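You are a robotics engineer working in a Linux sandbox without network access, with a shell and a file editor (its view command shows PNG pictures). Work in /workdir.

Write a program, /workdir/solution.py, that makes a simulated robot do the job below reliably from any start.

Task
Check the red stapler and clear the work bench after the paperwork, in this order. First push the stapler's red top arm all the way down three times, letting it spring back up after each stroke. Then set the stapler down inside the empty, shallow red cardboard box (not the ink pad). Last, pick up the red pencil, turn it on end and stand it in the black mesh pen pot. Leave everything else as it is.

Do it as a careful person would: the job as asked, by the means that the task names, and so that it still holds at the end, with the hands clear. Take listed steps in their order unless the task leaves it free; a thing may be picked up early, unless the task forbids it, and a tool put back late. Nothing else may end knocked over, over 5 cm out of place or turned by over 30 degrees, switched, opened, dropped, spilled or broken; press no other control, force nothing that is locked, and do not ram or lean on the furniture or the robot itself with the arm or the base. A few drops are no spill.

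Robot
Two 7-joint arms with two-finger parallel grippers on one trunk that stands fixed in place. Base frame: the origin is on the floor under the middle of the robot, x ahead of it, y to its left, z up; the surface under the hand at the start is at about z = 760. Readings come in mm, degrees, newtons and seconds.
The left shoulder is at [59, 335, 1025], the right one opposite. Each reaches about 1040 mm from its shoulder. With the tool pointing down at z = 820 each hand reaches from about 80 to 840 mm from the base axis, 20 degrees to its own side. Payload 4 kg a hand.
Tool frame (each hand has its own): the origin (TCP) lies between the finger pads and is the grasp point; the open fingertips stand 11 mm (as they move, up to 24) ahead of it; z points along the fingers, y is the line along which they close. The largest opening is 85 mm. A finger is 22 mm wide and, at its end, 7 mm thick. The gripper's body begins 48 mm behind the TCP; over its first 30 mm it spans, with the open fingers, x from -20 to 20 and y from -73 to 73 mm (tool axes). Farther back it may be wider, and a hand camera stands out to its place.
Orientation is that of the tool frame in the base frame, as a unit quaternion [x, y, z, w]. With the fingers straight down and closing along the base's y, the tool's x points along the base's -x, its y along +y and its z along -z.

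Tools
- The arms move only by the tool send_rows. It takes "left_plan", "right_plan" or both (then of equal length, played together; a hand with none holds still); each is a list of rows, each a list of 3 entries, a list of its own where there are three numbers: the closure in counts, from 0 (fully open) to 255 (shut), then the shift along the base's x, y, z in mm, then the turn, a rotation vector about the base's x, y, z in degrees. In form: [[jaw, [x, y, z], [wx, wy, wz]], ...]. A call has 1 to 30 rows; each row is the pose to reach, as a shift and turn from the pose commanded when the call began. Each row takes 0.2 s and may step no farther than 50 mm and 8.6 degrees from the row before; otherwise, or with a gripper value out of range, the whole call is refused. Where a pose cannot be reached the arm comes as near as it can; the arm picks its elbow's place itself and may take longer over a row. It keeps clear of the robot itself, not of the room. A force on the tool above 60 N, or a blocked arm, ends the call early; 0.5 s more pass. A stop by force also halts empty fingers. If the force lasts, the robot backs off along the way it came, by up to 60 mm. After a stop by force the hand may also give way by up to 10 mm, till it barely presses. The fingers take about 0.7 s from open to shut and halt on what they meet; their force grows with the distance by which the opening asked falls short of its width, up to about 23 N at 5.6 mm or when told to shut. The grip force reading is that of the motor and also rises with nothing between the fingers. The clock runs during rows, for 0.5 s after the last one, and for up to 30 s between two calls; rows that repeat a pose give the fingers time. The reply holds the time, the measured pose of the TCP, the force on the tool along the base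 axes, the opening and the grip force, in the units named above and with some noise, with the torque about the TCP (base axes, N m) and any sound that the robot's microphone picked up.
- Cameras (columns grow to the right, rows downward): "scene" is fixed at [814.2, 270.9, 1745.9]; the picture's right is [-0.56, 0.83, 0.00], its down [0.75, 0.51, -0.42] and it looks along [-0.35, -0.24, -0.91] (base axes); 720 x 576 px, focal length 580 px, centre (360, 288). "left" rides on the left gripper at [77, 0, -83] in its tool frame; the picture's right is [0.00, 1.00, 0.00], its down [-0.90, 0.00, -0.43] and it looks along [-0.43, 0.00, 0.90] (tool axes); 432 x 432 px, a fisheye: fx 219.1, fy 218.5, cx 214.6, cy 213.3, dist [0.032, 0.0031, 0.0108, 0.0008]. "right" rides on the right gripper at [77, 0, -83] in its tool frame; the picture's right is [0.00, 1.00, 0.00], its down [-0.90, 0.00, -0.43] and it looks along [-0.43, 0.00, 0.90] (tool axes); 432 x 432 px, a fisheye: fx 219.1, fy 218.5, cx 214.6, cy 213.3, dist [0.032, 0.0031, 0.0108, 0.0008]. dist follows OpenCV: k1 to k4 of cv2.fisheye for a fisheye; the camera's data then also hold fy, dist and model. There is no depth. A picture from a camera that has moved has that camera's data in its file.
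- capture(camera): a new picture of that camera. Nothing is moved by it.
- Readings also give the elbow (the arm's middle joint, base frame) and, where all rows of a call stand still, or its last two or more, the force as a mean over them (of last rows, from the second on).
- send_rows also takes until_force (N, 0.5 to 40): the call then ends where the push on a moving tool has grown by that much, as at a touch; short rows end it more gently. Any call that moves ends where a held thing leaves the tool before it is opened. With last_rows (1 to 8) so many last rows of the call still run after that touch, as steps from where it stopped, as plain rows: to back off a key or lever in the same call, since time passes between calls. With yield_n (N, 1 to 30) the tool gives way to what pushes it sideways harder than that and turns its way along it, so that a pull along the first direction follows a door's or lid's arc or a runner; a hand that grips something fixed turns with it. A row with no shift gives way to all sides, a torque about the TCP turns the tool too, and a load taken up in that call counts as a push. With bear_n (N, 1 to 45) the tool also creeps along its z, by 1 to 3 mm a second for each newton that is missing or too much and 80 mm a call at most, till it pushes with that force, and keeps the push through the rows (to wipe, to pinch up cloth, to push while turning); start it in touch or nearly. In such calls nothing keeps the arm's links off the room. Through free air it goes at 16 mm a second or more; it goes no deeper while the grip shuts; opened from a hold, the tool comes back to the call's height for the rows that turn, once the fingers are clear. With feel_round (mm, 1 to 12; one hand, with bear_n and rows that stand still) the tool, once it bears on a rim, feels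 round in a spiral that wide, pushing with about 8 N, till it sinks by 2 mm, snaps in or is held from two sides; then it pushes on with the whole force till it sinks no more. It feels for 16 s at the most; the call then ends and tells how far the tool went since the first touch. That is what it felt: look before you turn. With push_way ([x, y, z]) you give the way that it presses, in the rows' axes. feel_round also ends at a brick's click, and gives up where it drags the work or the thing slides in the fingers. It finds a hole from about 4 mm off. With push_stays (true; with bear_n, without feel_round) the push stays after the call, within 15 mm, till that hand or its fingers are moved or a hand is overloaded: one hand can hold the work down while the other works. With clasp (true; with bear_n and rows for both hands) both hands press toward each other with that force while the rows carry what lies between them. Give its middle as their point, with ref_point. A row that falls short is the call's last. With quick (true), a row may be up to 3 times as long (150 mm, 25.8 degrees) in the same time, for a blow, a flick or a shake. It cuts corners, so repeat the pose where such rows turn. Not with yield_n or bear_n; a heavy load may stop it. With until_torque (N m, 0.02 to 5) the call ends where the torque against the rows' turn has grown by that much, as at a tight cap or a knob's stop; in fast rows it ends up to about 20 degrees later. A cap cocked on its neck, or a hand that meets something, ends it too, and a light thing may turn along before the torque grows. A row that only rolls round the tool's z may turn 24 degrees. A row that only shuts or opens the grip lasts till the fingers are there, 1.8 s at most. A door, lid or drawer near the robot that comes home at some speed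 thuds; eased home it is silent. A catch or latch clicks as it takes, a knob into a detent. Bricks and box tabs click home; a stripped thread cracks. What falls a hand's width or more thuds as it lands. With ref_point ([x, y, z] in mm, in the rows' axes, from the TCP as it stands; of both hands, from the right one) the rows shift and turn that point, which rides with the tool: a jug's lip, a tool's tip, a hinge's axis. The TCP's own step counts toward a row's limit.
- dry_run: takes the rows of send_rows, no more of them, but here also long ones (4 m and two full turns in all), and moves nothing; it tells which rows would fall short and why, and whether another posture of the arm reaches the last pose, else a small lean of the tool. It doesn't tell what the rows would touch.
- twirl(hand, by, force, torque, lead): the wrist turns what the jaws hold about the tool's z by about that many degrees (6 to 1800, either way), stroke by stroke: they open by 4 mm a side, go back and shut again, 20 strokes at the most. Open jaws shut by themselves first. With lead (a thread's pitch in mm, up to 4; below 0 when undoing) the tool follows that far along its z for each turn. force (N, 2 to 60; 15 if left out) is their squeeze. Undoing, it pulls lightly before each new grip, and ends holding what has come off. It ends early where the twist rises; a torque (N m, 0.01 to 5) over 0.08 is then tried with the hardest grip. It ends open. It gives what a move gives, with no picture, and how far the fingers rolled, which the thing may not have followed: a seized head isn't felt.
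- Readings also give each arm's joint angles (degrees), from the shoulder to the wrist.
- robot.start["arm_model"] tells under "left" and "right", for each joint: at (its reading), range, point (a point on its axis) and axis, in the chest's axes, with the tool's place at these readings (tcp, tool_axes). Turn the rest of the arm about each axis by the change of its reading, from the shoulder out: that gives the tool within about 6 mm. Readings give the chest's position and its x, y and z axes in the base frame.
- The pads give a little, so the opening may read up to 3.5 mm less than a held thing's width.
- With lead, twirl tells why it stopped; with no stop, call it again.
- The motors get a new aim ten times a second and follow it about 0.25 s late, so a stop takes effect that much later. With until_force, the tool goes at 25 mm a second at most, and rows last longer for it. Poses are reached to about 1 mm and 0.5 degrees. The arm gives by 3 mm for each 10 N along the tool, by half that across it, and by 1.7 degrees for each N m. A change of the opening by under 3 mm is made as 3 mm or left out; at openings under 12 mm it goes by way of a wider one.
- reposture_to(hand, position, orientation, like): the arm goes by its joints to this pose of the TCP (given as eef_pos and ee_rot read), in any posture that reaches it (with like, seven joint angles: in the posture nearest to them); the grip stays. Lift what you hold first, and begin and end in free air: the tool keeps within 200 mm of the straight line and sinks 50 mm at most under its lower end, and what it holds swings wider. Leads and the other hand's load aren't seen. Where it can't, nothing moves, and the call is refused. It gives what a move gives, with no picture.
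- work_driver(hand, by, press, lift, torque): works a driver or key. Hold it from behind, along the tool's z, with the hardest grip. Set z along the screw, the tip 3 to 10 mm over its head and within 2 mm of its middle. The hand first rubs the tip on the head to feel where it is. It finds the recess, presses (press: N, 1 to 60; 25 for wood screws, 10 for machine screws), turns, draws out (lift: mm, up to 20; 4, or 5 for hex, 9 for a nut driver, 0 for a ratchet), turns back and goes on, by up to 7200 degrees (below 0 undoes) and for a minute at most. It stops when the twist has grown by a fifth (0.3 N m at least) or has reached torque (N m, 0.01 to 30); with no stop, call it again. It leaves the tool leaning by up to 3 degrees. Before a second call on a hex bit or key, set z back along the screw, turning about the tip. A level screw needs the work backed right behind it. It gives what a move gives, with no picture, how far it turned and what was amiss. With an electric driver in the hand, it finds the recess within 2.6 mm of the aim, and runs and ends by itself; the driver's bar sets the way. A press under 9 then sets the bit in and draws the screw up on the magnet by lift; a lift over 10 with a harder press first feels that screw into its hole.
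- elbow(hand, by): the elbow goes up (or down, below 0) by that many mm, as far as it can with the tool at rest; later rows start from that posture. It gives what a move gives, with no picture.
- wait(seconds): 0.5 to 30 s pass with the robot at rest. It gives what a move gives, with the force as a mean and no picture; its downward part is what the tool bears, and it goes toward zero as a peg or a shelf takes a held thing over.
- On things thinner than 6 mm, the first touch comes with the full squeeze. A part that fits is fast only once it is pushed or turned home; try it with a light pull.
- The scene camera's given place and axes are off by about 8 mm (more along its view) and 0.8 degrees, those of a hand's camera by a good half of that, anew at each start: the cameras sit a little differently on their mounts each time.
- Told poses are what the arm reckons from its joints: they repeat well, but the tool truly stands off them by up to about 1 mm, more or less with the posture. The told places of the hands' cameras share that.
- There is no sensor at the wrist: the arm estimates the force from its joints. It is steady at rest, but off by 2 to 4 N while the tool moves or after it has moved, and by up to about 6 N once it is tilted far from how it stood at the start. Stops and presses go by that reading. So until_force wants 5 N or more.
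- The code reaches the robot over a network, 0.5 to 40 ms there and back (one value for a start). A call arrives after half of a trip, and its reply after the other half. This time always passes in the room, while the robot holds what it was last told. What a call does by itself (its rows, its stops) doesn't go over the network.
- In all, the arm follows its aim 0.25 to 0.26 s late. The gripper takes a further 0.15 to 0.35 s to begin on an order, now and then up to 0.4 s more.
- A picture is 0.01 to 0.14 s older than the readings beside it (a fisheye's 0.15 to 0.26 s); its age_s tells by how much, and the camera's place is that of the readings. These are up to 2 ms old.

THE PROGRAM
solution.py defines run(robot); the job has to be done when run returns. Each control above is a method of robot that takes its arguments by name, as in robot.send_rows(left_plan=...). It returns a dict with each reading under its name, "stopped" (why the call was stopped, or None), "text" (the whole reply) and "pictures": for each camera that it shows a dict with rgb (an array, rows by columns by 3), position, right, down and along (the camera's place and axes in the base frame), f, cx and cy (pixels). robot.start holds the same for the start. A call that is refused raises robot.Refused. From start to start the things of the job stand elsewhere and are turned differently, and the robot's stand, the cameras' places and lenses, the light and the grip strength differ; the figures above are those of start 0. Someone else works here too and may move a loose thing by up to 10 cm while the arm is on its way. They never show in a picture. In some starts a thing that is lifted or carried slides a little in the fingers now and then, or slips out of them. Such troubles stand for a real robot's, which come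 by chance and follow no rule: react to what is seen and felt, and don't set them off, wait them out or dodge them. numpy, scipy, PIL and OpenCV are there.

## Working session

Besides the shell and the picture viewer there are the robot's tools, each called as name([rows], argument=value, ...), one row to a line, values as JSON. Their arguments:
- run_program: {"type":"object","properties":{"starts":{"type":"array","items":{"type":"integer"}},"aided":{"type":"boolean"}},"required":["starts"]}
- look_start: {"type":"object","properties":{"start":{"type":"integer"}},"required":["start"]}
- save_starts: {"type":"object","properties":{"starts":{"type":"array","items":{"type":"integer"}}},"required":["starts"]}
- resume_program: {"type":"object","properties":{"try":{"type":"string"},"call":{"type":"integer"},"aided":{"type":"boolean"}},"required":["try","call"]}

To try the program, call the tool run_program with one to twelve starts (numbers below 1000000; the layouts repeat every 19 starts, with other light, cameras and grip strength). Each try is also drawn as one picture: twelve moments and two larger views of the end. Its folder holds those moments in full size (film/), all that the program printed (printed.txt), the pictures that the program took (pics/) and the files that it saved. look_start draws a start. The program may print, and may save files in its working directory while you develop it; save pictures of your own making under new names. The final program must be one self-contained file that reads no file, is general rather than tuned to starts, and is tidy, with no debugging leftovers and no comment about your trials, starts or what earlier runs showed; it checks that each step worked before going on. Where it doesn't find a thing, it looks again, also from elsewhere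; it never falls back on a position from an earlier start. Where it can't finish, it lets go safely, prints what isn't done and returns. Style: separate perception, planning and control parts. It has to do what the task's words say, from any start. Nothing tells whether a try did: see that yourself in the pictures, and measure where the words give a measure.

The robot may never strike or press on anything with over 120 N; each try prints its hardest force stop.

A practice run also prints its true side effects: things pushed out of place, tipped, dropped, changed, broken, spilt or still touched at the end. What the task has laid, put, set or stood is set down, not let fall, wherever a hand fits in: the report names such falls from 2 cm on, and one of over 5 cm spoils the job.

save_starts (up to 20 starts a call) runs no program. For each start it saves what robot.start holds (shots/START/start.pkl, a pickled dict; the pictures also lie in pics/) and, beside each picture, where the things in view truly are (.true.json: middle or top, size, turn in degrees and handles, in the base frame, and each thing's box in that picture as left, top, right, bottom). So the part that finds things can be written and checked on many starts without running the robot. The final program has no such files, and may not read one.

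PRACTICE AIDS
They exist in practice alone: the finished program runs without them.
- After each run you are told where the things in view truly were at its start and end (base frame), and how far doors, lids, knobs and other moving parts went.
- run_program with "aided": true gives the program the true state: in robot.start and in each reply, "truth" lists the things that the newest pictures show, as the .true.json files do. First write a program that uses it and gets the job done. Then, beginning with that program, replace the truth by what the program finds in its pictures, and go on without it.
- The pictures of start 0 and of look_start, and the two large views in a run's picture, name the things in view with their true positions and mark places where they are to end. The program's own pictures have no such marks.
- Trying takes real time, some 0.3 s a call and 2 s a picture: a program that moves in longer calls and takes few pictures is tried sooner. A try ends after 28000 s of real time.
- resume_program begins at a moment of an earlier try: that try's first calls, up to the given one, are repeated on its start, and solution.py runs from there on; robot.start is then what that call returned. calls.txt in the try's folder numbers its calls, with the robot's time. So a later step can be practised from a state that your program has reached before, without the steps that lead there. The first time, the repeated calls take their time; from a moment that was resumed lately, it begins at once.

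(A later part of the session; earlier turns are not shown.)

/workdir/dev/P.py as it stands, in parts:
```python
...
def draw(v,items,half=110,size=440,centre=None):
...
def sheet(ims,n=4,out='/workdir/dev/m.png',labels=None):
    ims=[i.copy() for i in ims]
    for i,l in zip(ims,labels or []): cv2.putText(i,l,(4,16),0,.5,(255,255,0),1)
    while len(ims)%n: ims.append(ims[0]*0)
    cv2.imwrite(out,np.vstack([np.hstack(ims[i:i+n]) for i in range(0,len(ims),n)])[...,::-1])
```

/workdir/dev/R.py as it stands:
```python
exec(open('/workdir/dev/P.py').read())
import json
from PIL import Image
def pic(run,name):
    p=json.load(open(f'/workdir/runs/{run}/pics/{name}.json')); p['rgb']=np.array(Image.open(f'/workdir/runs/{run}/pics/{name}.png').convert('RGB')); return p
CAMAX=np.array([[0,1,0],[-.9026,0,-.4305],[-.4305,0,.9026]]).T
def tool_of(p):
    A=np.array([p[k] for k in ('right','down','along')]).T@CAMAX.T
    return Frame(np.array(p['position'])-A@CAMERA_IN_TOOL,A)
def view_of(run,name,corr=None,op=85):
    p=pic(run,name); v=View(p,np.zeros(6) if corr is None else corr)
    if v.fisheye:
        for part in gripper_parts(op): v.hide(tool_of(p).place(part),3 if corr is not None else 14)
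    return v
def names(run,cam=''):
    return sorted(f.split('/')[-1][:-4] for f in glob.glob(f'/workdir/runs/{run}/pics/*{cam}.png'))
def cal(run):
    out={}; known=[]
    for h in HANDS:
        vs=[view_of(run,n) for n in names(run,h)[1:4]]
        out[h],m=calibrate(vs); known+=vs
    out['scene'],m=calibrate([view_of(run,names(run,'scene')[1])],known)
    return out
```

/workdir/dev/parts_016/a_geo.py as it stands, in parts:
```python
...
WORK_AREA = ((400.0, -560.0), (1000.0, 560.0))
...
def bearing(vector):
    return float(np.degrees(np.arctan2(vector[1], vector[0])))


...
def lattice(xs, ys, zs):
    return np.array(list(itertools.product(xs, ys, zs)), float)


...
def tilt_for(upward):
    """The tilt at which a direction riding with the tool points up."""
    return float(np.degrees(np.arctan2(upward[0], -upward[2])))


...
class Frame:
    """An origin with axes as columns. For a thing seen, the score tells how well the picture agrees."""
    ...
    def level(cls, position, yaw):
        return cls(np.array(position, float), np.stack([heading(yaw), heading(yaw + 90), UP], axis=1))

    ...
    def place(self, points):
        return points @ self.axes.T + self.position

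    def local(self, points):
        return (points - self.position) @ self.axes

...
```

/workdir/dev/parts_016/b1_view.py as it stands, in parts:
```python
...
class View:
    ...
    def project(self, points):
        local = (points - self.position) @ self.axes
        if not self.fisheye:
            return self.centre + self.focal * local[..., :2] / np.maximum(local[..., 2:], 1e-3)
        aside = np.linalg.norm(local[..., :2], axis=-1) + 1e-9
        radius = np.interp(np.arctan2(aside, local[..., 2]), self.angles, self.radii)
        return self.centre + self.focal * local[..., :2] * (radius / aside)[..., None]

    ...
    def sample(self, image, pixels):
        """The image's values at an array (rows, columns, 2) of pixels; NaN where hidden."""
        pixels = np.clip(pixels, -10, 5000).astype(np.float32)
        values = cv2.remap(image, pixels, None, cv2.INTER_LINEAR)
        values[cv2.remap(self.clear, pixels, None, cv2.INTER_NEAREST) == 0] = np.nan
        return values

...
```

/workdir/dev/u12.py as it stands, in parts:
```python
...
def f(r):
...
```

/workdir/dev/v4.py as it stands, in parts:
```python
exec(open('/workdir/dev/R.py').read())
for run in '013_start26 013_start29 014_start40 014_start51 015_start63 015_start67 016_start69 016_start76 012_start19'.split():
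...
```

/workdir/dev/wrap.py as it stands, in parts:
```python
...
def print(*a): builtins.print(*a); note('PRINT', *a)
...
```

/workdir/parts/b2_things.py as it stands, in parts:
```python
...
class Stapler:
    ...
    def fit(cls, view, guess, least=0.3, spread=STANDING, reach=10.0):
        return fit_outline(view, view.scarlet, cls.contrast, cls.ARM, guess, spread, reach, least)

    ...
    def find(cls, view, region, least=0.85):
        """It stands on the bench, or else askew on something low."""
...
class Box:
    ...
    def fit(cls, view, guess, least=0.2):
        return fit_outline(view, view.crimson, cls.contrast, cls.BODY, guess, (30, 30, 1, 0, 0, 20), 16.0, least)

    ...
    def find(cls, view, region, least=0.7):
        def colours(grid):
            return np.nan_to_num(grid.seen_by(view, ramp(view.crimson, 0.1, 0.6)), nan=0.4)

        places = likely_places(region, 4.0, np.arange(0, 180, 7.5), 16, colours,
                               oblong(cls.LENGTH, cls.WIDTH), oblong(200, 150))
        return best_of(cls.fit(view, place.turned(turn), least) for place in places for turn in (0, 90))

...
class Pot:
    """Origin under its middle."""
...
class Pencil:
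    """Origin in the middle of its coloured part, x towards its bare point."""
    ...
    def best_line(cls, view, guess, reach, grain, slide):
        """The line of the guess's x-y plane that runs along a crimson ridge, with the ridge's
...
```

run_program(starts=[65,1001,2002,3003,4004,5005,6006,7007,8008,9009,10010,11011], aided=false)

```text
start 65: the program ran to its end; ended at 221 s after 133 calls; force stops 0; side effects: none; picture: runs/017_start65/film.png
truly, at the start (base frame, mm): stapler arm middle [608.0, -129.0, 801.0], turned to -0.0 degrees (shut 0.0, open 9.0); stapler middle [607.0, -128.0, 776.0], turned -39.0 degrees; red box top [614.0, 234.0, 764.0], turned -15.0 degrees; pencil middle [711.0, -249.0, 764.0], turned 101.0 degrees; pen pot top [820.0, 150.0, 764.0], turned -90.0 degrees; red card box middle [614.0, 234.0, 773.0], turned -15.0 degrees; new paperback middle [808.0, -208.0, 782.0], turned -97.0 degrees
truly, at the end (base frame, mm): stapler arm middle [614.0, 235.0, 805.0], turned to -0.0 degrees (shut 0.0, open 9.0); stapler middle [614.0, 234.0, 780.0], turned 75.0 degrees; pencil middle [852.0, 153.0, 850.0], turned -164.0 degrees; pen pot top [821.0, 150.0, 764.0], turned -90.0 degrees; red card box middle [614.0, 234.0, 773.0], turned -15.0 degrees
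truly, parts that move: stapler arm turns from 0 (shut) to 9 (open) degrees: -0 at the start, -0 to 9 on the way, -0 at the end; left bench drawer slides from 0 (shut) to 320 (open) mm: 0 at the start, 0 to 0 on the way, 0 at the end; right bench drawer slides from 0 (shut) to 320 (open) mm: 0 at the start, 0 to 0 on the way, 0 at the end; disc player play key slides from 0 (shut) to 2 (open) mm: -0 at the start, -0 to -0 on the way, -0 at the end; disc player skip key slides from 0 (shut) to 2 (open) mm: -0 at the start, -0 to -0 on the way, -0 at the end; disc player open catch slides from 0 (shut) to 6 (open) mm: -0 at the start, -0 to -0 on the way, -0 at the end; disc player lid turns from 0 (shut) to 100 (open) degrees: 0.1 at the start, 0.1 to 0.1 on the way, 0.1 at the end
The job is done.

start 1001: the program ran to its end; ended at 237 s after 148 calls; force stops 0; side effects: none; picture: runs/017_start1001/film.png
truly, at the start (base frame, mm): stapler arm middle [574.0, -371.0, 801.0], turned to -0.0 degrees (shut 0.0, open 9.0); stapler middle [575.0, -370.0, 776.0], turned -160.0 degrees; red box top [636.0, 72.0, 764.0], turned -98.0 degrees; pencil middle [508.0, 42.0, 764.0], turned -84.0 degrees; pen pot top [820.0, 100.0, 764.0], turned -90.0 degrees; red card box middle [636.0, 72.0, 773.0], turned -98.0 degrees; pen middle [808.0, 96.0, 825.0], turned -100.0 degrees; pen middle [825.0, 92.0, 824.0], turned -104.0 degrees; pen pot middle [820.0, 100.0, 809.0], turned -90.0 degrees; new paperback middle [808.0, -258.0, 782.0], turned -97.0 degrees; paperback book middle [805.0, -260.0, 768.0], turned -84.0 degrees
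truly, at the end (base frame, mm): stapler arm middle [634.0, 73.0, 805.0], turned to -0.0 degrees (shut 0.0, open 9.0); stapler middle [635.0, 72.0, 780.0], turned 172.0 degrees; red box top [636.0, 72.0, 764.0], turned -98.0 degrees; pencil middle [853.0, 100.0, 850.0], turned -164.0 degrees; pen pot top [821.0, 100.0, 764.0], turned -90.0 degrees
truly, parts that move: stapler arm turns from 0 (shut) to 9 (open) degrees: -0 at the start, -0 to 9 on the way, -0 at the end; left bench drawer slides from 0 (shut) to 320 (open) mm: 0 at the start, 0 to 0 on the way, 0 at the end; iron heat dial turns from 0 (shut) to 270 (open) degrees: 0 at the start, 0 to 0 on the way, 0 at the end; right bench drawer slides from 0 (shut) to 320 (open) mm: 0 at the start, 0 to 0 on the way, 0 at the end; disc player play key slides from 0 (shut) to 2 (open) mm: -0 at the start, -0 to -0 on the way, -0 at the end; disc player skip key slides from 0 (shut) to 2 (open) mm: -0 at the start, -0 to -0 on the way, -0 at the end; disc player open catch slides from 0 (shut) to 6 (open) mm: -0 at the start, -0 to -0 on the way, -0 at the end
Trying to press the stapler three times: the stapler's arm is not under the fingers.
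The job is done.

start 2002: the program ran to its end; ended at 225 s after 134 calls; force stops 0; side effects: none; picture: runs/017_start2002/film.png
truly, at the start (base frame, mm): stapler arm middle [504.0, 31.0, 801.0], turned to -0.0 degrees (shut 0.0, open 9.0); stapler middle [504.0, 33.0, 776.0], turned -91.0 degrees; red box top [587.0, 380.0, 764.0], turned -48.0 degrees; pencil middle [655.0, -252.0, 764.0], turned -43.0 degrees; pen pot top [820.0, 200.0, 764.0], turned -90.0 degrees; red card box middle [587.0, 380.0, 773.0], turned -48.0 degrees; pen middle [808.0, 196.0, 825.0], turned -100.0 degrees; pen middle [825.0, 192.0, 824.0], turned -104.0 degrees; pen pot middle [820.0, 200.0, 809.0], turned -90.0 degrees; new paperback middle [808.0, -158.0, 782.0], turned -97.0 degrees; paperback book middle [805.0, -160.0, 768.0], turned -84.0 degrees; left bench drawer middle [689.0, 445.0, 645.0], slid to 0.0 (shut 0.0, open 320.0); cassette middle [795.0, -330.0, 764.0], turned -100.0 degrees; right bench drawer middle [689.0, -165.0, 645.0], slid to 0.0 (shut 0.0, open 320.0); handkerchief middle [885.0, 434.0, 779.0], its own corners [[760.0, 558.0, 779.0], [763.0, 310.0, 780.0], [1011.0, 315.0, 779.0], [1009.0, 557.0, 781.0]], 100% lying open; recipe card middle [795.0, 10.0, 761.0], turned -86.0 degrees
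truly, at the end (base frame, mm): stapler arm middle [588.0, 381.0, 805.0], turned to -0.0 degrees (shut 0.0, open 9.0); stapler middle [587.0, 380.0, 780.0], turned 43.0 degrees; red box top [587.0, 380.0, 764.0], turned -48.0 degrees; pencil middle [841.0, 195.0, 837.0], turned -148.0 degrees; pen pot top [820.0, 200.0, 764.0], turned -90.0 degrees; red card box middle [587.0, 380.0, 773.0], turned -48.0 degrees
truly, parts that move: stapler arm turns from 0 (shut) to 9 (open) degrees: -0 at the start, -0 to 9 on the way, -0 at the end; left bench drawer slides from 0 (shut) to 320 (open) mm: 0 at the start, 0 to 0 on the way, 0 at the end; right bench drawer slides from 0 (shut) to 320 (open) mm: 0 at the start, 0 to 0 on the way, 0 at the end; disc player play key slides from 0 (shut) to 2 (open) mm: -0 at the start, -0 to -0 on the way, -0 at the end; disc player skip key slides from 0 (shut) to 2 (open) mm: -0 at the start, -0 to -0 on the way, -0 at the end; disc player open catch slides from 0 (shut) to 6 (open) mm: -0 at the start, -0 to -0 on the way, -0 at the end
The job is done.

start 3003: the program ran to its end; ended at 263 s after 166 calls; force stops 0; side effects: none; picture: runs/017_start3003/film.png
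truly, at the start (base frame, mm): stapler arm middle [698.0, -232.0, 801.0], turned to -0.0 degrees (shut 0.0, open 9.0); stapler middle [698.0, -231.0, 776.0], turned -72.0 degrees; red box top [670.0, 298.0, 764.0], turned 16.0 degrees; pencil middle [613.0, -71.0, 764.0], turned -150.0 degrees; pen pot top [870.0, 150.0, 764.0], turned -90.0 degrees; red card box middle [670.0, 298.0, 773.0], turned 16.0 degrees; pen middle [858.0, 146.0, 825.0], turned -100.0 degrees; pen middle [875.0, 142.0, 824.0], turned -104.0 degrees; pen pot middle [870.0, 150.0, 809.0], turned -90.0 degrees
truly, at the end (base frame, mm): stapler arm middle [671.0, 296.0, 805.0], turned to -0.0 degrees (shut 0.0, open 9.0); stapler middle [671.0, 298.0, 780.0], turned -74.0 degrees; pencil middle [901.0, 143.0, 850.0], turned -16.0 degrees; pen pot top [871.0, 150.0, 764.0], turned -90.0 degrees; red card box middle [670.0, 298.0, 773.0], turned 16.0 degrees
truly, parts that move: stapler arm turns from 0 (shut) to 9 (open) degrees: -0 at the start, -0 to 9 on the way, -0 at the end; left bench drawer slides from 0 (shut) to 320 (open) mm: 0 at the start, 0 to 0 on the way, 0 at the end; right bench drawer slides from 0 (shut) to 320 (open) mm: 0 at the start, 0 to 0 on the way, 0 at the end; disc player play key slides from 0 (shut) to 2 (open) mm: -0 at the start, -0 to -0 on the way, -0 at the end; disc player skip key slides from 0 (shut) to 2 (open) mm: -0 at the start, -0 to -0 on the way, -0 at the end; disc player open catch slides from 0 (shut) to 6 (open) mm: -0 at the start, -0 to -0 on the way, -0 at the end
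The job is done.

start 4004: the program ran to its end; ended at 297 s after 181 calls; force stops 0; side effects: none; picture: runs/017_start4004/film.png
truly, at the start (base frame, mm): stapler arm middle [695.0, -188.0, 801.0], turned to -0.0 degrees (shut 0.0, open 9.0); stapler middle [696.0, -188.0, 776.0], turned 165.0 degrees; red box top [636.0, 283.0, 764.0], turned -106.0 degrees; pencil middle [599.0, -333.0, 764.0], turned 25.0 degrees; pen pot top [870.0, 150.0, 764.0], turned -90.0 degrees; red card box middle [636.0, 283.0, 773.0], turned -106.0 degrees
truly, at the end (base frame, mm): stapler arm middle [634.0, 285.0, 805.0], turned to -0.0 degrees (shut 0.0, open 9.0); stapler middle [636.0, 284.0, 780.0], turned 164.0 degrees; pencil middle [904.0, 153.0, 850.0], turned -164.0 degrees; pen pot top [873.0, 150.0, 764.0], turned -89.0 degrees; red card box middle [636.0, 283.0, 773.0], turned -106.0 degrees
truly, parts that move: stapler arm turns from 0 (shut) to 9 (open) degrees: -0 at the start, -0 to 9 on the way, -0 at the end; left bench drawer slides from 0 (shut) to 320 (open) mm: 0 at the start, 0 to 0 on the way, 0 at the end; right bench drawer slides from 0 (shut) to 320 (open) mm: 0 at the start, 0 to 0 on the way, 0 at the end; disc player play key slides from 0 (shut) to 2 (open) mm: -0 at the start, -0 to -0 on the way, -0 at the end; disc player skip key slides from 0 (shut) to 2 (open) mm: -0 at the start, -0 to -0 on the way, -0 at the end; disc player open catch slides from 0 (shut) to 6 (open) mm: -0 at the start, -0 to -0 on the way, -0 at the end
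Trying to press the stapler three times: the stapler's arm is not under the fingers.
Trying to set the stapler in the box: the stapler has slid down in the fingers.
Trying to set the stapler in the box: the stapler has slid down in the fingers.
The job is done.

start 5005: the program ran to its end; ended at 257 s after 153 calls; force stops 0; side effects: none; picture: runs/017_start5005/film.png
truly, at the start (base frame, mm): stapler arm middle [608.0, -129.0, 801.0], turned to -0.0 degrees (shut 0.0, open 9.0); stapler middle [607.0, -128.0, 776.0], turned -39.0 degrees; red box top [614.0, 234.0, 764.0], turned -15.0 degrees; pencil middle [711.0, -249.0, 764.0], turned 101.0 degrees; pen pot top [820.0, 150.0, 764.0], turned -90.0 degrees; new paperback middle [808.0, -208.0, 782.0], turned -97.0 degrees; paperback book middle [805.0, -210.0, 768.0], turned -84.0 degrees; red card box middle [614.0, 234.0, 773.0], turned -15.0 degrees; right bench drawer middle [689.0, -215.0, 645.0], slid to 0.0 (shut 0.0, open 320.0); recipe card middle [795.0, -40.0, 761.0], turned -86.0 degrees; cassette middle [795.0, -380.0, 764.0], turned -100.0 degrees
truly, at the end (base frame, mm): stapler arm middle [615.0, 236.0, 805.0], turned to -0.0 degrees (shut 0.0, open 9.0); stapler middle [614.0, 235.0, 780.0], turned 75.0 degrees; pencil middle [854.0, 150.0, 850.0], turned -169.0 degrees; pen pot top [822.0, 150.0, 764.0], turned -90.0 degrees; red card box middle [614.0, 234.0, 773.0], turned -15.0 degrees
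truly, parts that move: stapler arm turns from 0 (shut) to 9 (open) degrees: -0 at the start, -0 to 9 on the way, -0 at the end; right bench drawer slides from 0 (shut) to 320 (open) mm: 0 at the start, 0 to 0 on the way, 0 at the end; left bench drawer slides from 0 (shut) to 320 (open) mm: 0 at the start, 0 to 0 on the way, 0 at the end; disc player play key slides from 0 (shut) to 2 (open) mm: -0 at the start, -0 to -0 on the way, -0 at the end; disc player skip key slides from 0 (shut) to 2 (open) mm: -0 at the start, -0 to -0 on the way, -0 at the end; disc player open catch slides from 0 (shut) to 6 (open) mm: -0 at the start, -0 to -0 on the way, -0 at the end; disc player lid turns from 0 (shut) to 100 (open) degrees: 0.1 at the start, 0.1 to 0.1 on the way, 0.1 at the end
Trying to stand the pencil in the pot: stopped in row 3 (right hand): the held thing left the tool; the commanded pose is now the measured one.
The job is done.

start 6006: the program ran to its end; ended at 229 s after 134 calls; force stops 0; side effects: none; picture: runs/017_start6006/film.png
truly, at the start (base frame, mm): stapler arm middle [639.0, -136.0, 801.0], turned to -0.0 degrees (shut 0.0, open 9.0); stapler middle [638.0, -137.0, 776.0], turned 65.0 degrees; red box top [555.0, 212.0, 764.0], turned -89.0 degrees; pencil middle [533.0, -184.0, 764.0], turned 63.0 degrees; pen pot top [820.0, 200.0, 764.0], turned -90.0 degrees; red card box middle [555.0, 212.0, 773.0], turned -89.0 degrees; pen middle [808.0, 196.0, 825.0], turned -100.0 degrees; pen middle [825.0, 192.0, 824.0], turned -104.0 degrees; pen pot middle [820.0, 200.0, 809.0], turned -90.0 degrees; new paperback middle [808.0, -158.0, 782.0], turned -97.0 degrees; paperback book middle [805.0, -160.0,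 768.0], turned -84.0 degrees; cassette middle [795.0, -330.0, 764.0], turned -100.0 degrees; right bench drawer middle [689.0, -165.0, 645.0], slid to 0.0 (shut 0.0, open 320.0); recipe card middle [795.0, 10.0, 761.0], turned -86.0 degrees; left bench drawer middle [689.0, 445.0, 645.0], slid to 0.0 (shut 0.0, open 320.0)
truly, at the end (base frame, mm): stapler arm middle [557.0, 212.0, 805.0], turned to -0.0 degrees (shut 0.0, open 9.0); stapler middle [555.0, 212.0, 780.0], turned 1.0 degrees; pencil middle [851.0, 206.0, 850.0], turned -153.0 degrees; pen pot top [820.0, 200.0, 764.0], turned -90.0 degrees; red card box middle [557.0, 213.0, 773.0], turned -89.0 degrees
truly, parts that move: stapler arm turns from 0 (shut) to 9 (open) degrees: -0 at the start, -0 to 9 on the way, -0 at the end; right bench drawer slides from 0 (shut) to 320 (open) mm: 0 at the start, 0 to 0 on the way, 0 at the end; left bench drawer slides from 0 (shut) to 320 (open) mm: 0 at the start, 0 to 0 on the way, 0 at the end; disc player play key slides from 0 (shut) to 2 (open) mm: -0 at the start, -0 to -0 on the way, -0 at the end; disc player skip key slides from 0 (shut) to 2 (open) mm: -0 at the start, -0 to -0 on the way, -0 at the end; disc player open catch slides from 0 (shut) to 6 (open) mm: -0 at the start, -0 to -0 on the way, -0 at the end
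The job is done.

start 7007: the program ran to its end; ended at 590 s after 363 calls; force stops 0; side effects: none; picture: runs/017_start7007/film.png
truly, at the start (base frame, mm): stapler arm middle [623.0, -219.0, 801.0], turned to -0.0 degrees (shut 0.0, open 9.0); stapler middle [624.0, -218.0, 776.0], turned -119.0 degrees; red box top [555.0, 413.0, 764.0], turned -139.0 degrees; pencil middle [470.0, -81.0, 764.0], turned -114.0 degrees; pen pot top [770.0, 200.0, 764.0], turned -90.0 degrees; new paperback middle [758.0, -158.0, 782.0], turned -97.0 degrees; paperback book middle [755.0, -160.0, 768.0], turned -84.0 degrees; cassette middle [745.0, -330.0, 764.0], turned -100.0 degrees; recipe card middle [745.0, 10.0, 761.0], turned -86.0 degrees; right bench drawer middle [639.0, -165.0, 645.0], slid to 0.0 (shut 0.0, open 320.0); red card box middle [555.0, 413.0, 773.0], turned -139.0 degrees; pen middle [758.0, 196.0, 825.0], turned -100.0 degrees; pen middle [775.0, 192.0, 824.0], turned -104.0 degrees
truly, at the end (base frame, mm): stapler arm middle [557.0, 412.0, 805.0], turned to -0.0 degrees (shut 0.0, open 9.0); stapler middle [556.0, 413.0, 780.0], turned -50.0 degrees; pencil middle [798.0, 186.0, 850.0], turned -24.0 degrees; pen pot top [769.0, 200.0, 764.0], turned -90.0 degrees; red card box middle [555.0, 413.0, 773.0], turned -139.0 degrees
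truly, parts that move: stapler arm turns from 0 (shut) to 9 (open) degrees: -0 at the start, -0 to 9 on the way, -0 at the end; right bench drawer slides from 0 (shut) to 320 (open) mm: 0 at the start, 0 to 0 on the way, 0 at the end; left bench drawer slides from 0 (shut) to 320 (open) mm: 0 at the start, 0 to 0 on the way, 0 at the end; disc player play key slides from 0 (shut) to 2 (open) mm: -0 at the start, -0 to -0 on the way, -0 at the end; disc player skip key slides from 0 (shut) to 2 (open) mm: -0 at the start, -0 to -0 on the way, -0 at the end; disc player open catch slides from 0 (shut) to 6 (open) mm: -0 at the start, -0 to -0 on the way, -0 at the end; disc player lid turns from 0 (shut) to 100 (open) degrees: 0.1 at the start, 0.1 to 0.1 on the way, 0.1 at the end
Trying to stand the pencil in the pot: the pencil is not where it was.
Trying to stand the pencil in the pot: the pencil is not where it was.
Trying to stand the pencil in the pot: the pencil is not where it was.
Trying to stand the pencil in the pot: the pencil is not where it was.
Trying to stand the pencil in the pot: the pencil does not get down to the pot's floor.
Trying to stand the pencil in the pot: the pencil is not where it was.
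Trying to stand the pencil in the pot: the pencil is not where it was.
The job is done.

start 8008: the program ran to its end; ended at 347 s after 212 calls; force stops 0; side effects: none; picture: runs/017_start8008/film.png
truly, at the start (base frame, mm): stapler arm middle [647.0, -245.0, 801.0], turned to -0.0 degrees (shut 0.0, open 9.0); stapler middle [648.0, -244.0, 776.0], turned -148.0 degrees; red box top [570.0, 309.0, 764.0], turned -31.0 degrees; pencil middle [664.0, -57.0, 764.0], turned 164.0 degrees; pen pot top [820.0, 150.0, 764.0], turned -90.0 degrees; red card box middle [570.0, 309.0, 773.0], turned -31.0 degrees
truly, at the end (base frame, mm): stapler arm middle [570.0, 310.0, 805.0], turned to -0.0 degrees (shut 0.0, open 9.0); stapler middle [570.0, 311.0, 780.0], turned -121.0 degrees; red box top [570.0, 309.0, 764.0], turned -31.0 degrees; pencil middle [852.0, 153.0, 850.0], turned -161.0 degrees; pen pot top [820.0, 150.0, 764.0], turned -90.0 degrees; red card box middle [570.0, 309.0, 773.0], turned -31.0 degrees
truly, parts that move: stapler arm turns from 0 (shut) to 9 (open) degrees: -0 at the start, -0 to 9 on the way, -0 at the end; left bench drawer slides from 0 (shut) to 320 (open) mm: 0 at the start, 0 to 0 on the way, 0 at the end; right bench drawer slides from 0 (shut) to 320 (open) mm: 0 at the start, 0 to 0 on the way, 0 at the end; disc player play key slides from 0 (shut) to 2 (open) mm: -0 at the start, -0 to -0 on the way, -0 at the end; disc player skip key slides from 0 (shut) to 2 (open) mm: -0 at the start, -0 to -0 on the way, -0 at the end; disc player open catch slides from 0 (shut) to 6 (open) mm: -0 at the start, -0 to -0 on the way, -0 at the end
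Trying to set the stapler in the box: the stapler has slid down in the fingers.
Trying to set the stapler in the box: the fingers met something beside the stapler.
Trying to stand the pencil in the pot: the pencil slipped out.
Trying to stand the pencil in the pot: stopped in row 1 (right hand): the held thing left the tool; the commanded pose is now the measured one.
Trying to stand the pencil in the pot: stopped in row 17 (right hand): the held thing left the tool; the commanded pose is now the measured one.
The job is done.

start 9009: the program ran to its end; ended at 436 s after 232 calls; force stops 0; side effects: none; picture: runs/017_start9009/film.png
truly, at the start (base frame, mm): stapler arm middle [630.0, 15.0, 801.0], turned to -0.0 degrees (shut 0.0, open 9.0); stapler middle [631.0, 16.0, 776.0], turned -143.0 degrees; red box top [579.0, 244.0, 764.0], turned -5.0 degrees; pencil middle [596.0, -266.0, 764.0], turned -47.0 degrees; pen pot top [870.0, 150.0, 764.0], turned -90.0 degrees; red card box middle [579.0, 244.0, 773.0], turned -5.0 degrees; new paperback middle [858.0, -208.0, 782.0], turned -97.0 degrees; paperback book middle [855.0, -210.0, 768.0], turned -84.0 degrees; right bench drawer middle [739.0, -215.0, 645.0], slid to 0.0 (shut 0.0, open 320.0)
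truly, at the end (base frame, mm): stapler arm middle [579.0, 243.0, 805.0], turned to -0.0 degrees (shut 0.0, open 9.0); stapler middle [579.0, 244.0, 780.0], turned -95.0 degrees; pencil middle [903.0, 152.0, 849.0], turned -164.0 degrees; pen pot top [871.0, 150.0, 764.0], turned -90.0 degrees; red card box middle [579.0, 244.0, 773.0], turned -5.0 degrees
truly, parts that move: stapler arm turns from 0 (shut) to 9 (open) degrees: -0 at the start, -0 to 9 on the way, -0 at the end; right bench drawer slides from 0 (shut) to 320 (open) mm: 0 at the start, 0 to 0 on the way, 0 at the end; left bench drawer slides from 0 (shut) to 320 (open) mm: 0 at the start, 0 to 0 on the way, 0 at the end; disc player play key slides from 0 (shut) to 2 (open) mm: -0 at the start, -0 to -0 on the way, -0 at the end; disc player skip key slides from 0 (shut) to 2 (open) mm: -0 at the start, -0 to -0 on the way, -0 at the end; disc player open catch slides from 0 (shut) to 6 (open) mm: -0 at the start, -0 to -0 on the way, -0 at the end
Trying to stand the pencil in the pot: stopped in row 4 (right hand): the held thing left the tool; the commanded pose is now the measured one.
Trying to stand the pencil in the pot: stopped in row 14 (left hand): the held thing left the tool; the commanded pose is now the measured one.
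The job is done.

start 10010: the program ran to its end; ended at 211 s after 126 calls; force stops 0; side effects: none; picture: runs/017_start10010/film.png
truly, at the start (base frame, mm): stapler arm middle [665.0, 124.0, 801.0], turned to -0.0 degrees (shut 0.0, open 9.0); stapler middle [666.0, 125.0, 776.0], turned -136.0 degrees; red box top [601.0, 295.0, 764.0], turned 178.0 degrees; pencil middle [704.0, -212.0, 764.0], turned 94.0 degrees; pen pot top [820.0, 150.0, 764.0], turned -90.0 degrees; red card box middle [601.0, 295.0, 773.0], turned 178.0 degrees; recipe card middle [795.0, -40.0, 761.0], turned -86.0 degrees; new paperback middle [808.0, -208.0, 782.0], turned -97.0 degrees; paperback book middle [805.0, -210.0, 768.0], turned -84.0 degrees; right bench drawer middle [689.0, -215.0, 645.0], slid to 0.0 (shut 0.0, open 320.0); pen middle [808.0, 146.0, 825.0], turned -100.0 degrees; pen middle [825.0, 142.0, 824.0], turned -104.0 degrees; pen pot middle [820.0, 150.0, 809.0], turned -90.0 degrees; recipe card middle [895.0, -25.0, 761.0], turned -93.0 degrees; cassette middle [795.0, -380.0, 764.0], turned -100.0 degrees
truly, at the end (base frame, mm): stapler arm middle [601.0, 293.0, 805.0], turned to -0.0 degrees (shut 0.0, open 9.0); stapler middle [601.0, 294.0, 780.0], turned -92.0 degrees; pencil middle [852.0, 153.0, 850.0], turned -164.0 degrees; pen pot top [820.0, 150.0, 764.0], turned -90.0 degrees; red card box middle [601.0, 295.0, 773.0], turned 178.0 degrees
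truly, parts that move: stapler arm turns from 0 (shut) to 9 (open) degrees: -0 at the start, -0 to 9 on the way, -0 at the end; right bench drawer slides from 0 (shut) to 320 (open) mm: 0 at the start, 0 to 0 on the way, 0 at the end; left bench drawer slides from 0 (shut) to 320 (open) mm: 0 at the start, 0 to 0 on the way, 0 at the end; disc player play key slides from 0 (shut) to 2 (open) mm: -0 at the start, -0 to -0 on the way, -0 at the end; disc player skip key slides from 0 (shut) to 2 (open) mm: -0 at the start, -0 to -0 on the way, -0 at the end; disc player open catch slides from 0 (shut) to 6 (open) mm: -0 at the start, -0 to -0 on the way, -0 at the end; disc player lid turns from 0 (shut) to 100 (open) degrees: 0.1 at the start, 0.1 to 0.1 on the way, 0.1 at the end
The job is done.

start 11011: the program ran to its end; ended at 233 s after 143 calls; force stops 0; side effects: none; picture: runs/017_start11011/film.png
truly, at the start (base frame, mm): stapler arm middle [688.0, -187.0, 801.0], turned to -0.0 degrees (shut 0.0, open 9.0); stapler middle [688.0, -185.0, 776.0], turned -92.0 degrees; red box top [590.0, 0.0, 764.0], turned -177.0 degrees; pencil middle [680.0, -340.0, 764.0], turned -39.0 degrees; pen pot top [870.0, 100.0, 764.0], turned -90.0 degrees; red card box middle [590.0, 0.0, 773.0], turned -177.0 degrees
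truly, at the end (base frame, mm): stapler arm middle [591.0, -2.0, 805.0], turned to -0.0 degrees (shut 0.0, open 9.0); stapler middle [591.0, 0.0, 780.0], turned -86.0 degrees; pencil middle [904.0, 105.0, 850.0], turned -152.0 degrees; pen pot top [872.0, 100.0, 764.0], turned -89.0 degrees
truly, parts that move: stapler arm turns from 0 (shut) to 9 (open) degrees: -0 at the start, -0 to 9 on the way, -0 at the end; left bench drawer slides from 0 (shut) to 320 (open) mm: 0 at the start, 0 to 0 on the way, 0 at the end; iron heat dial turns from 0 (shut) to 270 (open) degrees: 0 at the start, 0 to 0 on the way, 0 at the end; right bench drawer slides from 0 (shut) to 320 (open) mm: 0 at the start, 0 to 0 on the way, 0 at the end; disc player play key slides from 0 (shut) to 2 (open) mm: -0 at the start, -0 to -0 on the way, -0 at the end; disc player skip key slides from 0 (shut) to 2 (open) mm: -0 at the start, -0 to -0 on the way, -0 at the end; disc player open catch slides from 0 (shut) to 6 (open) mm: -0 at the start, -0 to -0 on the way, -0 at the end
Trying to set the stapler in the box: the stapler has slid down in the fingers.
The job is done.
```

View /workdir/runs/017_start7007/film.png

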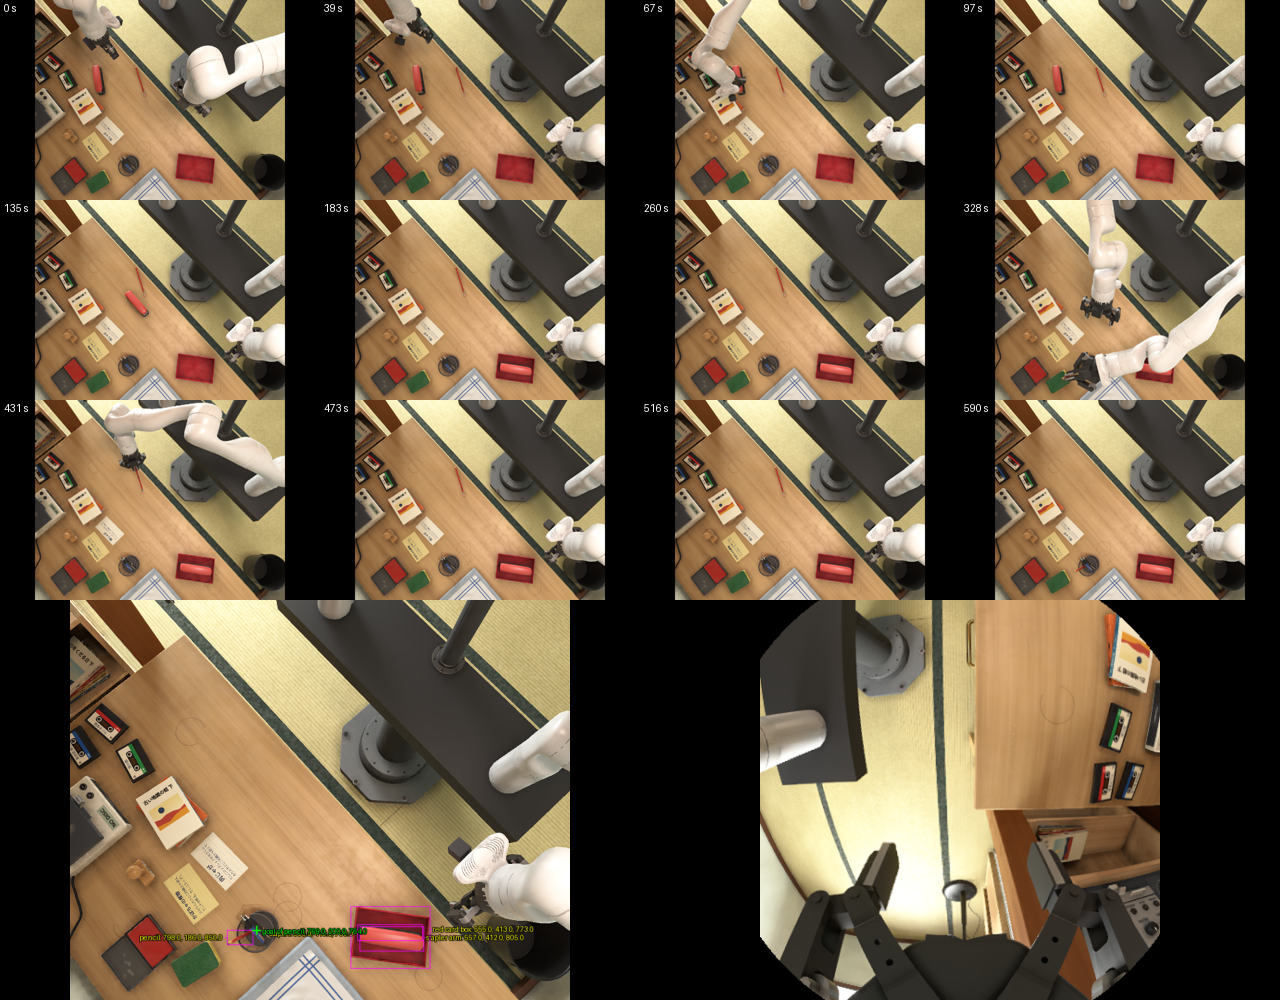

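```bash
cd /workdir && cat > dev/v5.py <<'E'
exec(open('/workdir/dev/R.py').read())
run='017_start7007'; C=cal(run); print(C)
for n in names(run)[20:]:
    cam=n.split('_')[1]
    if cam=='scene':
        v=view_of(run,n,C[cam]); f=Pencil.find(v,WORK_AREA); print(n,'pencil',round(f.score,2),f.position,round(f.yaw))
    else:
        t=tool_of(pic(run,n)); print(n,t.position.round(),round(bearing(t.axes[:,1])+90),round(tilt_for(t.axes[2])))
E
python dev/v5.py
```

```text
{'left': array([ 1.66,  2.44,  1.34, -0.23, -0.24, -0.  ]), 'right': array([-2.51, -5.59, -4.  ,  0.  , -0.33,  0.29]), 'scene': array([-2.66,  5.58, 17.41, -0.26, -0.67, -0.09])}
107_right [560.   2. 784.] 90 0
114_scene pencil 0.93 [475.14 -74.88 764.  ] -114
116_left [562.   2. 899.] 270 0
121_left [560.  -1. 783.] 270 0
124_left [560.  -1. 822.] 270 0
142_left [559. 409. 826.] -49 0
146_left [558. 412. 788.] -50 0
150_left [558. 412. 903.] -50 0
154_scene pencil 0.93 [475.03 -74.84 764.  ] -114
156_left [770. 202. 992.] -41 40
158_scene pencil 0.93 [475.02 -74.83 764.  ] -114
160_right [475. -75. 894.] 66 0
166_right [498. -23. 786.] 66 -15
170_scene pencil 0.93 [475.02 -74.83 764.  ] -114
172_left [769. 203. 991.] -41 40
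174_scene pencil 0.93 [475.03 -74.85 764.  ] -114
176_right [476. -75. 892.] 67 0
182_right [498. -24. 786.] 66 -15
186_scene pencil 0.93 [475.03 -74.84 764.  ] -114
188_left [768. 203. 991.] -41 40
190_scene pencil 0.93 [475.03 -74.84 764.  ] -114
192_right [476. -74. 893.] 67 0
198_right [497. -24. 786.] 66 -15
202_scene pencil 0.93 [475.03 -74.84 764.  ] -114
204_left [769. 203. 992.] -41 40
206_scene pencil 0.93 [475.03 -74.84 764.  ] -114
208_right [476. -75. 893.] 66 0
213_right [498. -23. 786.] 66 -15
218_scene pencil 0.93 [475.03 -74.84 764.  ] -114
220_left [769. 203. 991.] -41 40
222_scene pencil 0.93 [475.03 -74.84 764.  ] -114
224_left [476. -75. 893.] 247 0
229_left [ 451. -129.  785.] 246 -15
238_right [ 595.  101. 1005.] 209 -30
241_right [ 595.  101. 1005.] 209 -30
243_right [ 595.  101. 1005.] 209 -30
245_right [ 595.  101. 1005.] 209 -30
249_right [ 595.  101. 1005.] 209 -30
251_right [ 595.  101. 1005.] 209 -30
253_right [ 595.  101. 1005.] 209 -30
256_right [ 595.  101. 1005.] 209 -30
258_right [ 595.  101. 1005.] 209 -30
260_right [ 595.  101. 1005.] 209 -30
264_right [ 595.  101. 1005.] 209 -30
266_right [ 595.  101. 1005.] 209 -30
268_right [ 595.  101. 1005.] 209 -30
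271_right [ 595.  101. 1005.] 209 -30
273_right [ 595.  101. 1005.] 209 -30
331_scene pencil 0.93 [477.54 -75.97 764.  ] -114
333_left [768. 203. 991.] -41 40
335_scene pencil 0.93 [477.53 -75.96 764.  ] -114
337_right [478. -76. 893.] 66 0
342_right [500. -24. 786.] 66 -15
346_scene pencil 0.93 [477.54 -75.97 764.  ] -114
349_right [781. 222. 994.] 67 55
352_scene pencil 0.93 [477.54 -75.97 764.  ] -114
354_right [479. -76. 893.] 66 0
359_right [500. -25. 786.] 66 -15
363_scene pencil 0.93 [477.54 -75.97 764.  ] -114
365_left [767. 203. 992.] -41 40
367_scene pencil 0.92 [477.53 -75.96 764.  ] -114
369_left [479. -77. 892.] 246 0
374_left [ 453. -129.  785.] 246 -15
383_right [ 681.   18. 1006.] 244 -30
386_right [ 681.   18. 1006.] 244 -30
388_right [ 681.   18. 1006.] 244 -30
399_left [769. 206. 991.] -41 40
```

```bash
cd /workdir && cat > dev/v6.py <<'E'
exec(open('/workdir/dev/R.py').read())
run='017_start7007'; C=cal(run)
ims=[];lab=[]
for a,b in (('160_right','166_right'),('176_right','182_right'),('224_left','229_left'),('369_left','374_left')):
    cam=a.split('_')[1]
    v=view_of(run,a,C[cam]); f=Pencil.find(v,(np.array([475,-75])-260,np.array([475,-75])+260))
    w=view_of(run,b,C[cam],32); g=Pencil.fit(w,f,least=0.15)
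    print(a,round(f.score,2),f.position,round(f.yaw,1),b,round(g.score,2),g.position,round(g.yaw,1),f.local(g.position))
    ims+=[draw(v,[(Pencil,f)],half=150),draw(w,[(Pencil,g)],half=150)]; lab+=[a,b]
sheet(ims,4,labels=lab)
E
python dev/v6.py
```

```text
160_right 0.94 [473.35 -75.14 764.  ] -113.7 166_right 0.48 [471.78 -79.9  764.  ] -112.5 [4.99 0.48 0.  ]
176_right 0.94 [473.46 -75.19 764.  ] -113.6 182_right 0.47 [464.03 -98.34 764.  ] -112.2 [24.99  0.62  0.  ]
224_left 0.95 [473.11 -75.05 764.  ] -113.5 229_left 0.96 [472.94 -73.88 764.  ] -113.6 [-1.   -0.62  0.  ]
369_left 0.95 [475.87 -76.12 764.  ] -113.9 374_left 0.96 [475.36 -74.8  764.  ] -114.1 [-1. -1.  0.]
```

View /workdir/dev/m.png

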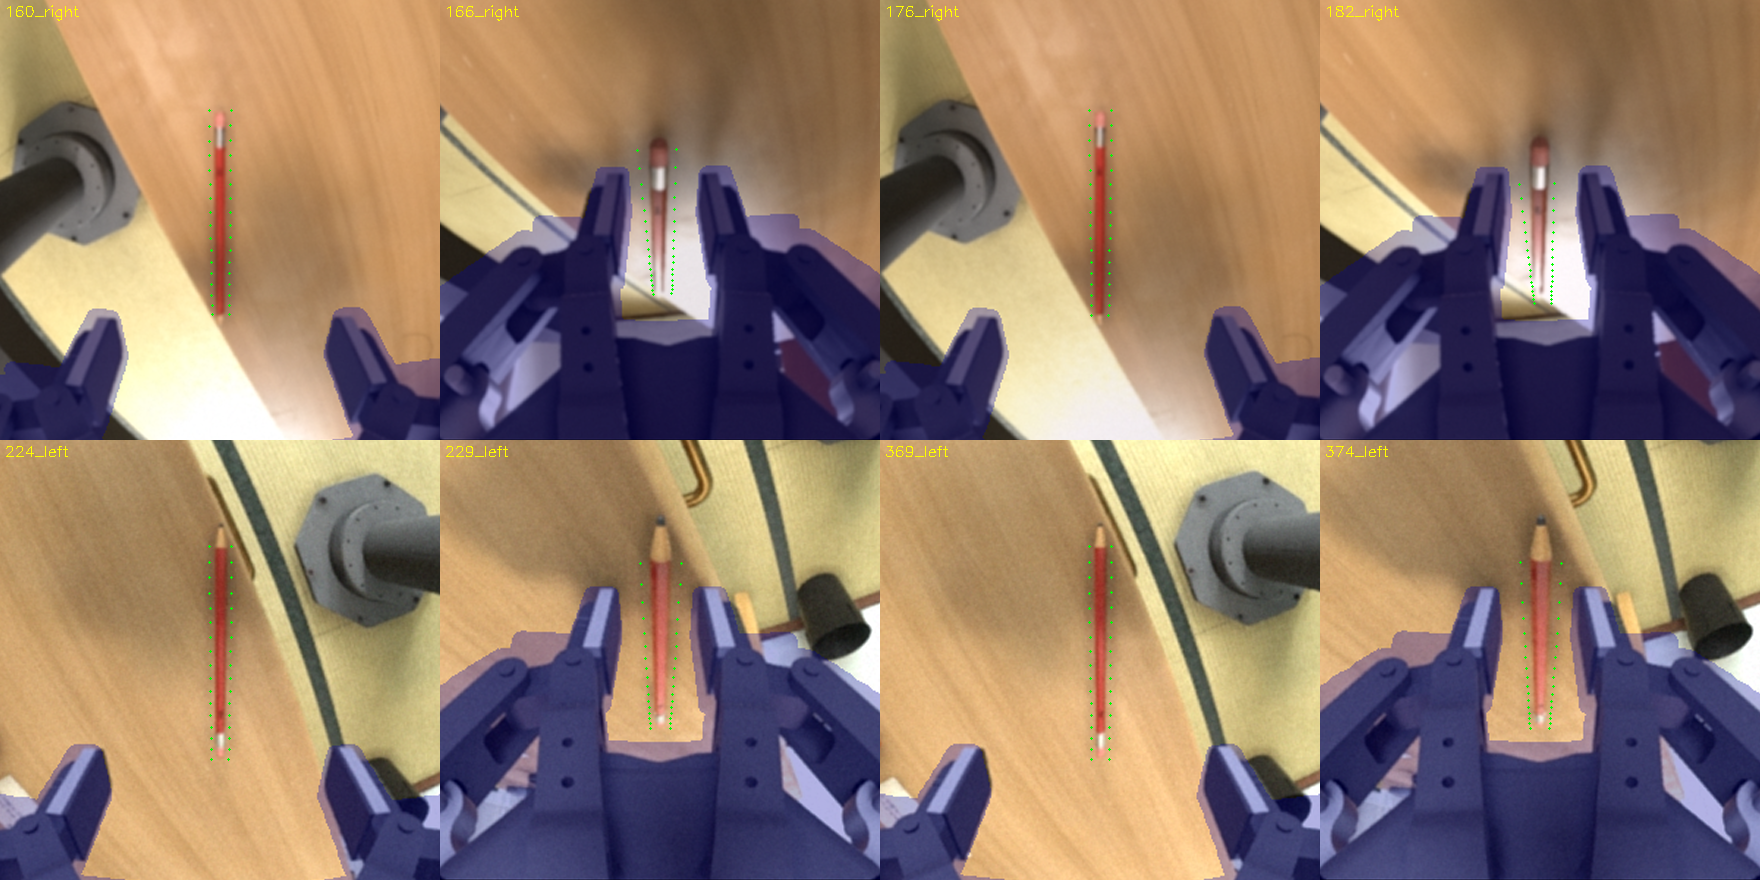

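```bash
cd /workdir && cat > dev/v7.py <<'E'
exec(open('/workdir/dev/R.py').read())
run='017_start7007'; C=cal(run)
v=view_of(run,'160_right',C['right']); f=Pencil.find(v,(np.array([475,-75])-260,np.array([475,-75])+260))
w=view_of(run,'166_right',C['right'],32)
line=Pencil.best_line(w,f,10,1.0,25)[0]; line,h,c=Pencil.best_line(w,line,2,.25,25)
print('h',h[::5]); print('c',c[::5])
for x in (-75,-65,-50,-30,0,30,60):
    px=w.project(line.place(lattice((x,),np.arange(-10,10.1,2),(0,))))[None]
    print(x,'cr',w.sample(w.crimson,px)[0]); print('   gr',w.sample(w.grain,px)[0])
ims=[];lab=[]
for n in '238 241 243 245 249 251 253 256 258 260 264 266 268 271 273 383 386 388'.split():
    u=view_of(run,n+'_right',C['right']); p=Pot.fit(u,Frame.level([770,200,760],0)); print(n,round(p.score,2),p.position)
    ims.append(draw(u,[(Pot,p)],half=90,size=300,centre=u.project(np.array([770,200,900.])))); lab.append(n)
sheet(ims,6,labels=lab)
E
python dev/v7.py; awk '{printf "%s %s %.1f %s\n",$1,$2,$2-p,$4; p=$2}' runs/017_start7007/calls.txt | sed -n 205,250p | paste - - - -
```

```text
h [-0.06 -0.12 -0.12 -0.12 -0.16  0.22  0.28  0.24  0.12 -0.08 -0.11  0.15  0.27  0.27  0.26  0.26  0.26  0.3   0.28  0.25  0.24  0.22  0.2   0.21  0.22  0.2   0.18  0.17  0.14  0.08  0.03  0.04  0.05
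  0.05  0.03  0.01  0.08  0.06  0.05  0.09  0.03 -0.13 -0.25]
c [-0.38 -0.4  -0.39 -0.36 -0.33  0.1   0.23  0.25  0.15 -0.04 -0.05  0.2   0.31  0.31  0.29  0.3   0.31  0.32  0.32  0.31  0.3   0.28  0.26  0.25  0.23  0.19  0.18  0.17  0.15  0.11  0.09  0.08  0.05
  0.04  0.04  0.03  0.01 -0.03 -0.04 -0.   -0.06 -0.19 -0.27]
-75 cr [-0.22 -0.17 -0.14 -0.09  0.13  0.23  0.22  0.11 -0.06 -0.05 -0.09]
   gr [-0.25 -0.27 -0.32 -0.4  -0.65 -0.54 -0.53 -0.54 -0.36 -0.29 -0.25]
-65 cr [-0.04 -0.05 -0.02 -0.01  0.1   0.15  0.14  0.01  0.02  0.02  0.03]
   gr [-0.26 -0.27 -0.3  -0.38 -0.46 -0.11 -0.02 -0.44 -0.23 -0.21 -0.18]
-50 cr [0.03 0.04 0.05 0.02 0.12 0.2  0.2  0.1  0.05 0.05 0.06]
   gr [-0.11 -0.12 -0.14 -0.27 -0.47 -0.14 -0.34 -0.26 -0.05 -0.02  0.01]
-30 cr [-0.01  0.01  0.01  0.05  0.24  0.3   0.2   0.1   0.04  0.04  0.05]
   gr [ 0.16  0.15  0.13 -0.06 -0.24 -0.22 -0.47  0.04  0.15  0.17  0.18]
0 cr [ 0.06  0.06  0.06  0.16  0.28  0.29  0.22 -0.   -0.05 -0.06 -0.07]
   gr [ 0.28  0.26  0.21 -0.04  0.09  0.01 -0.1   0.32  0.36  0.37  0.38]
30 cr [-0.03 -0.02  0.04  0.04  0.02  0.17  0.12 -0.05 -0.09 -0.1  -0.1 ]
   gr [0.35 0.34 0.23 0.2  0.33 0.07 0.12 0.37 0.39 0.39 0.39]
60 cr [-0.03 -0.03  0.03 -0.03 -0.04  0.04 -0.02 -0.09 -0.09 -0.1  -0.1 ]
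   gr [0.37 0.35 0.16 0.28 0.35 0.18 0.3  0.38 0.39 0.39 0.39]
238 0.82 [772.63 200.32 760.  ]
241 0.81 [772.15 200.35 760.  ]
243 0.78 [772.02 200.31 760.  ]
245 0.82 [771.92 200.41 760.  ]
249 0.8 [772.09 200.54 760.  ]
251 0.76 [771.95 200.55 760.  ]
253 0.81 [771.71 200.5  760.  ]
256 0.81 [771.83 200.56 760.  ]
258 0.81 [771.49 200.74 760.  ]
260 0.8 [771.51 200.51 760.  ]
264 0.81 [771.81 200.53 760.  ]
266 0.72 [772.13 201.2  760.  ]
268 0.81 [771.46 200.82 760.  ]
271 0.79 [771.43 200.87 760.  ]
273 0.66 [771.3  201.18 760.  ]
383 0.86 [769.74 200.31 760.  ]
386 0.84 [769.94 201.03 760.  ]
388 0.83 [770.64 200.9  760.  ]
205 319.8 3.8 send_rows	206 323.5 3.7 send_rows	207 327.7 4.2 send_rows	208 327.7 0.0 capture
209 329.3 1.6 send_rows	210 333.8 4.5 send_rows	211 333.8 0.0 capture	212 336.4 2.6 send_rows
213 336.4 0.0 capture	214 339.4 3.0 send_rows	215 339.4 0.0 capture	216 340.6 1.2 send_rows
217 345.1 4.5 send_rows	218 345.1 0.0 capture	219 347.7 2.6 send_rows	220 347.7 0.0 capture
221 350.6 2.9 send_rows	222 350.6 0.0 capture	223 351.8 1.2 send_rows	224 356.4 4.6 send_rows
225 356.4 0.0 capture	226 358.9 2.5 send_rows	227 358.9 0.0 capture	228 361.8 2.9 send_rows
229 361.9 0.1 capture	230 363.0 1.1 send_rows	231 367.6 4.6 send_rows	232 367.6 0.0 capture
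233 370.1 2.5 send_rows	234 370.1 0.0 capture	235 373.1 3.0 send_rows	236 373.1 0.0 capture
237 374.6 1.5 send_rows	238 379.2 4.6 send_rows	239 379.2 0.0 capture	240 381.7 2.5 send_rows
241 381.7 0.0 capture	242 384.7 3.0 send_rows	243 388.8 4.1 send_rows	244 389.8 1.0 send_rows
245 390.7 0.9 send_rows	246 391.6 0.9 send_rows	247 392.5 0.9 send_rows	248 393.4 0.9 send_rows
249 394.3 0.9 send_rows	250 395.2 0.9 send_rows		
```

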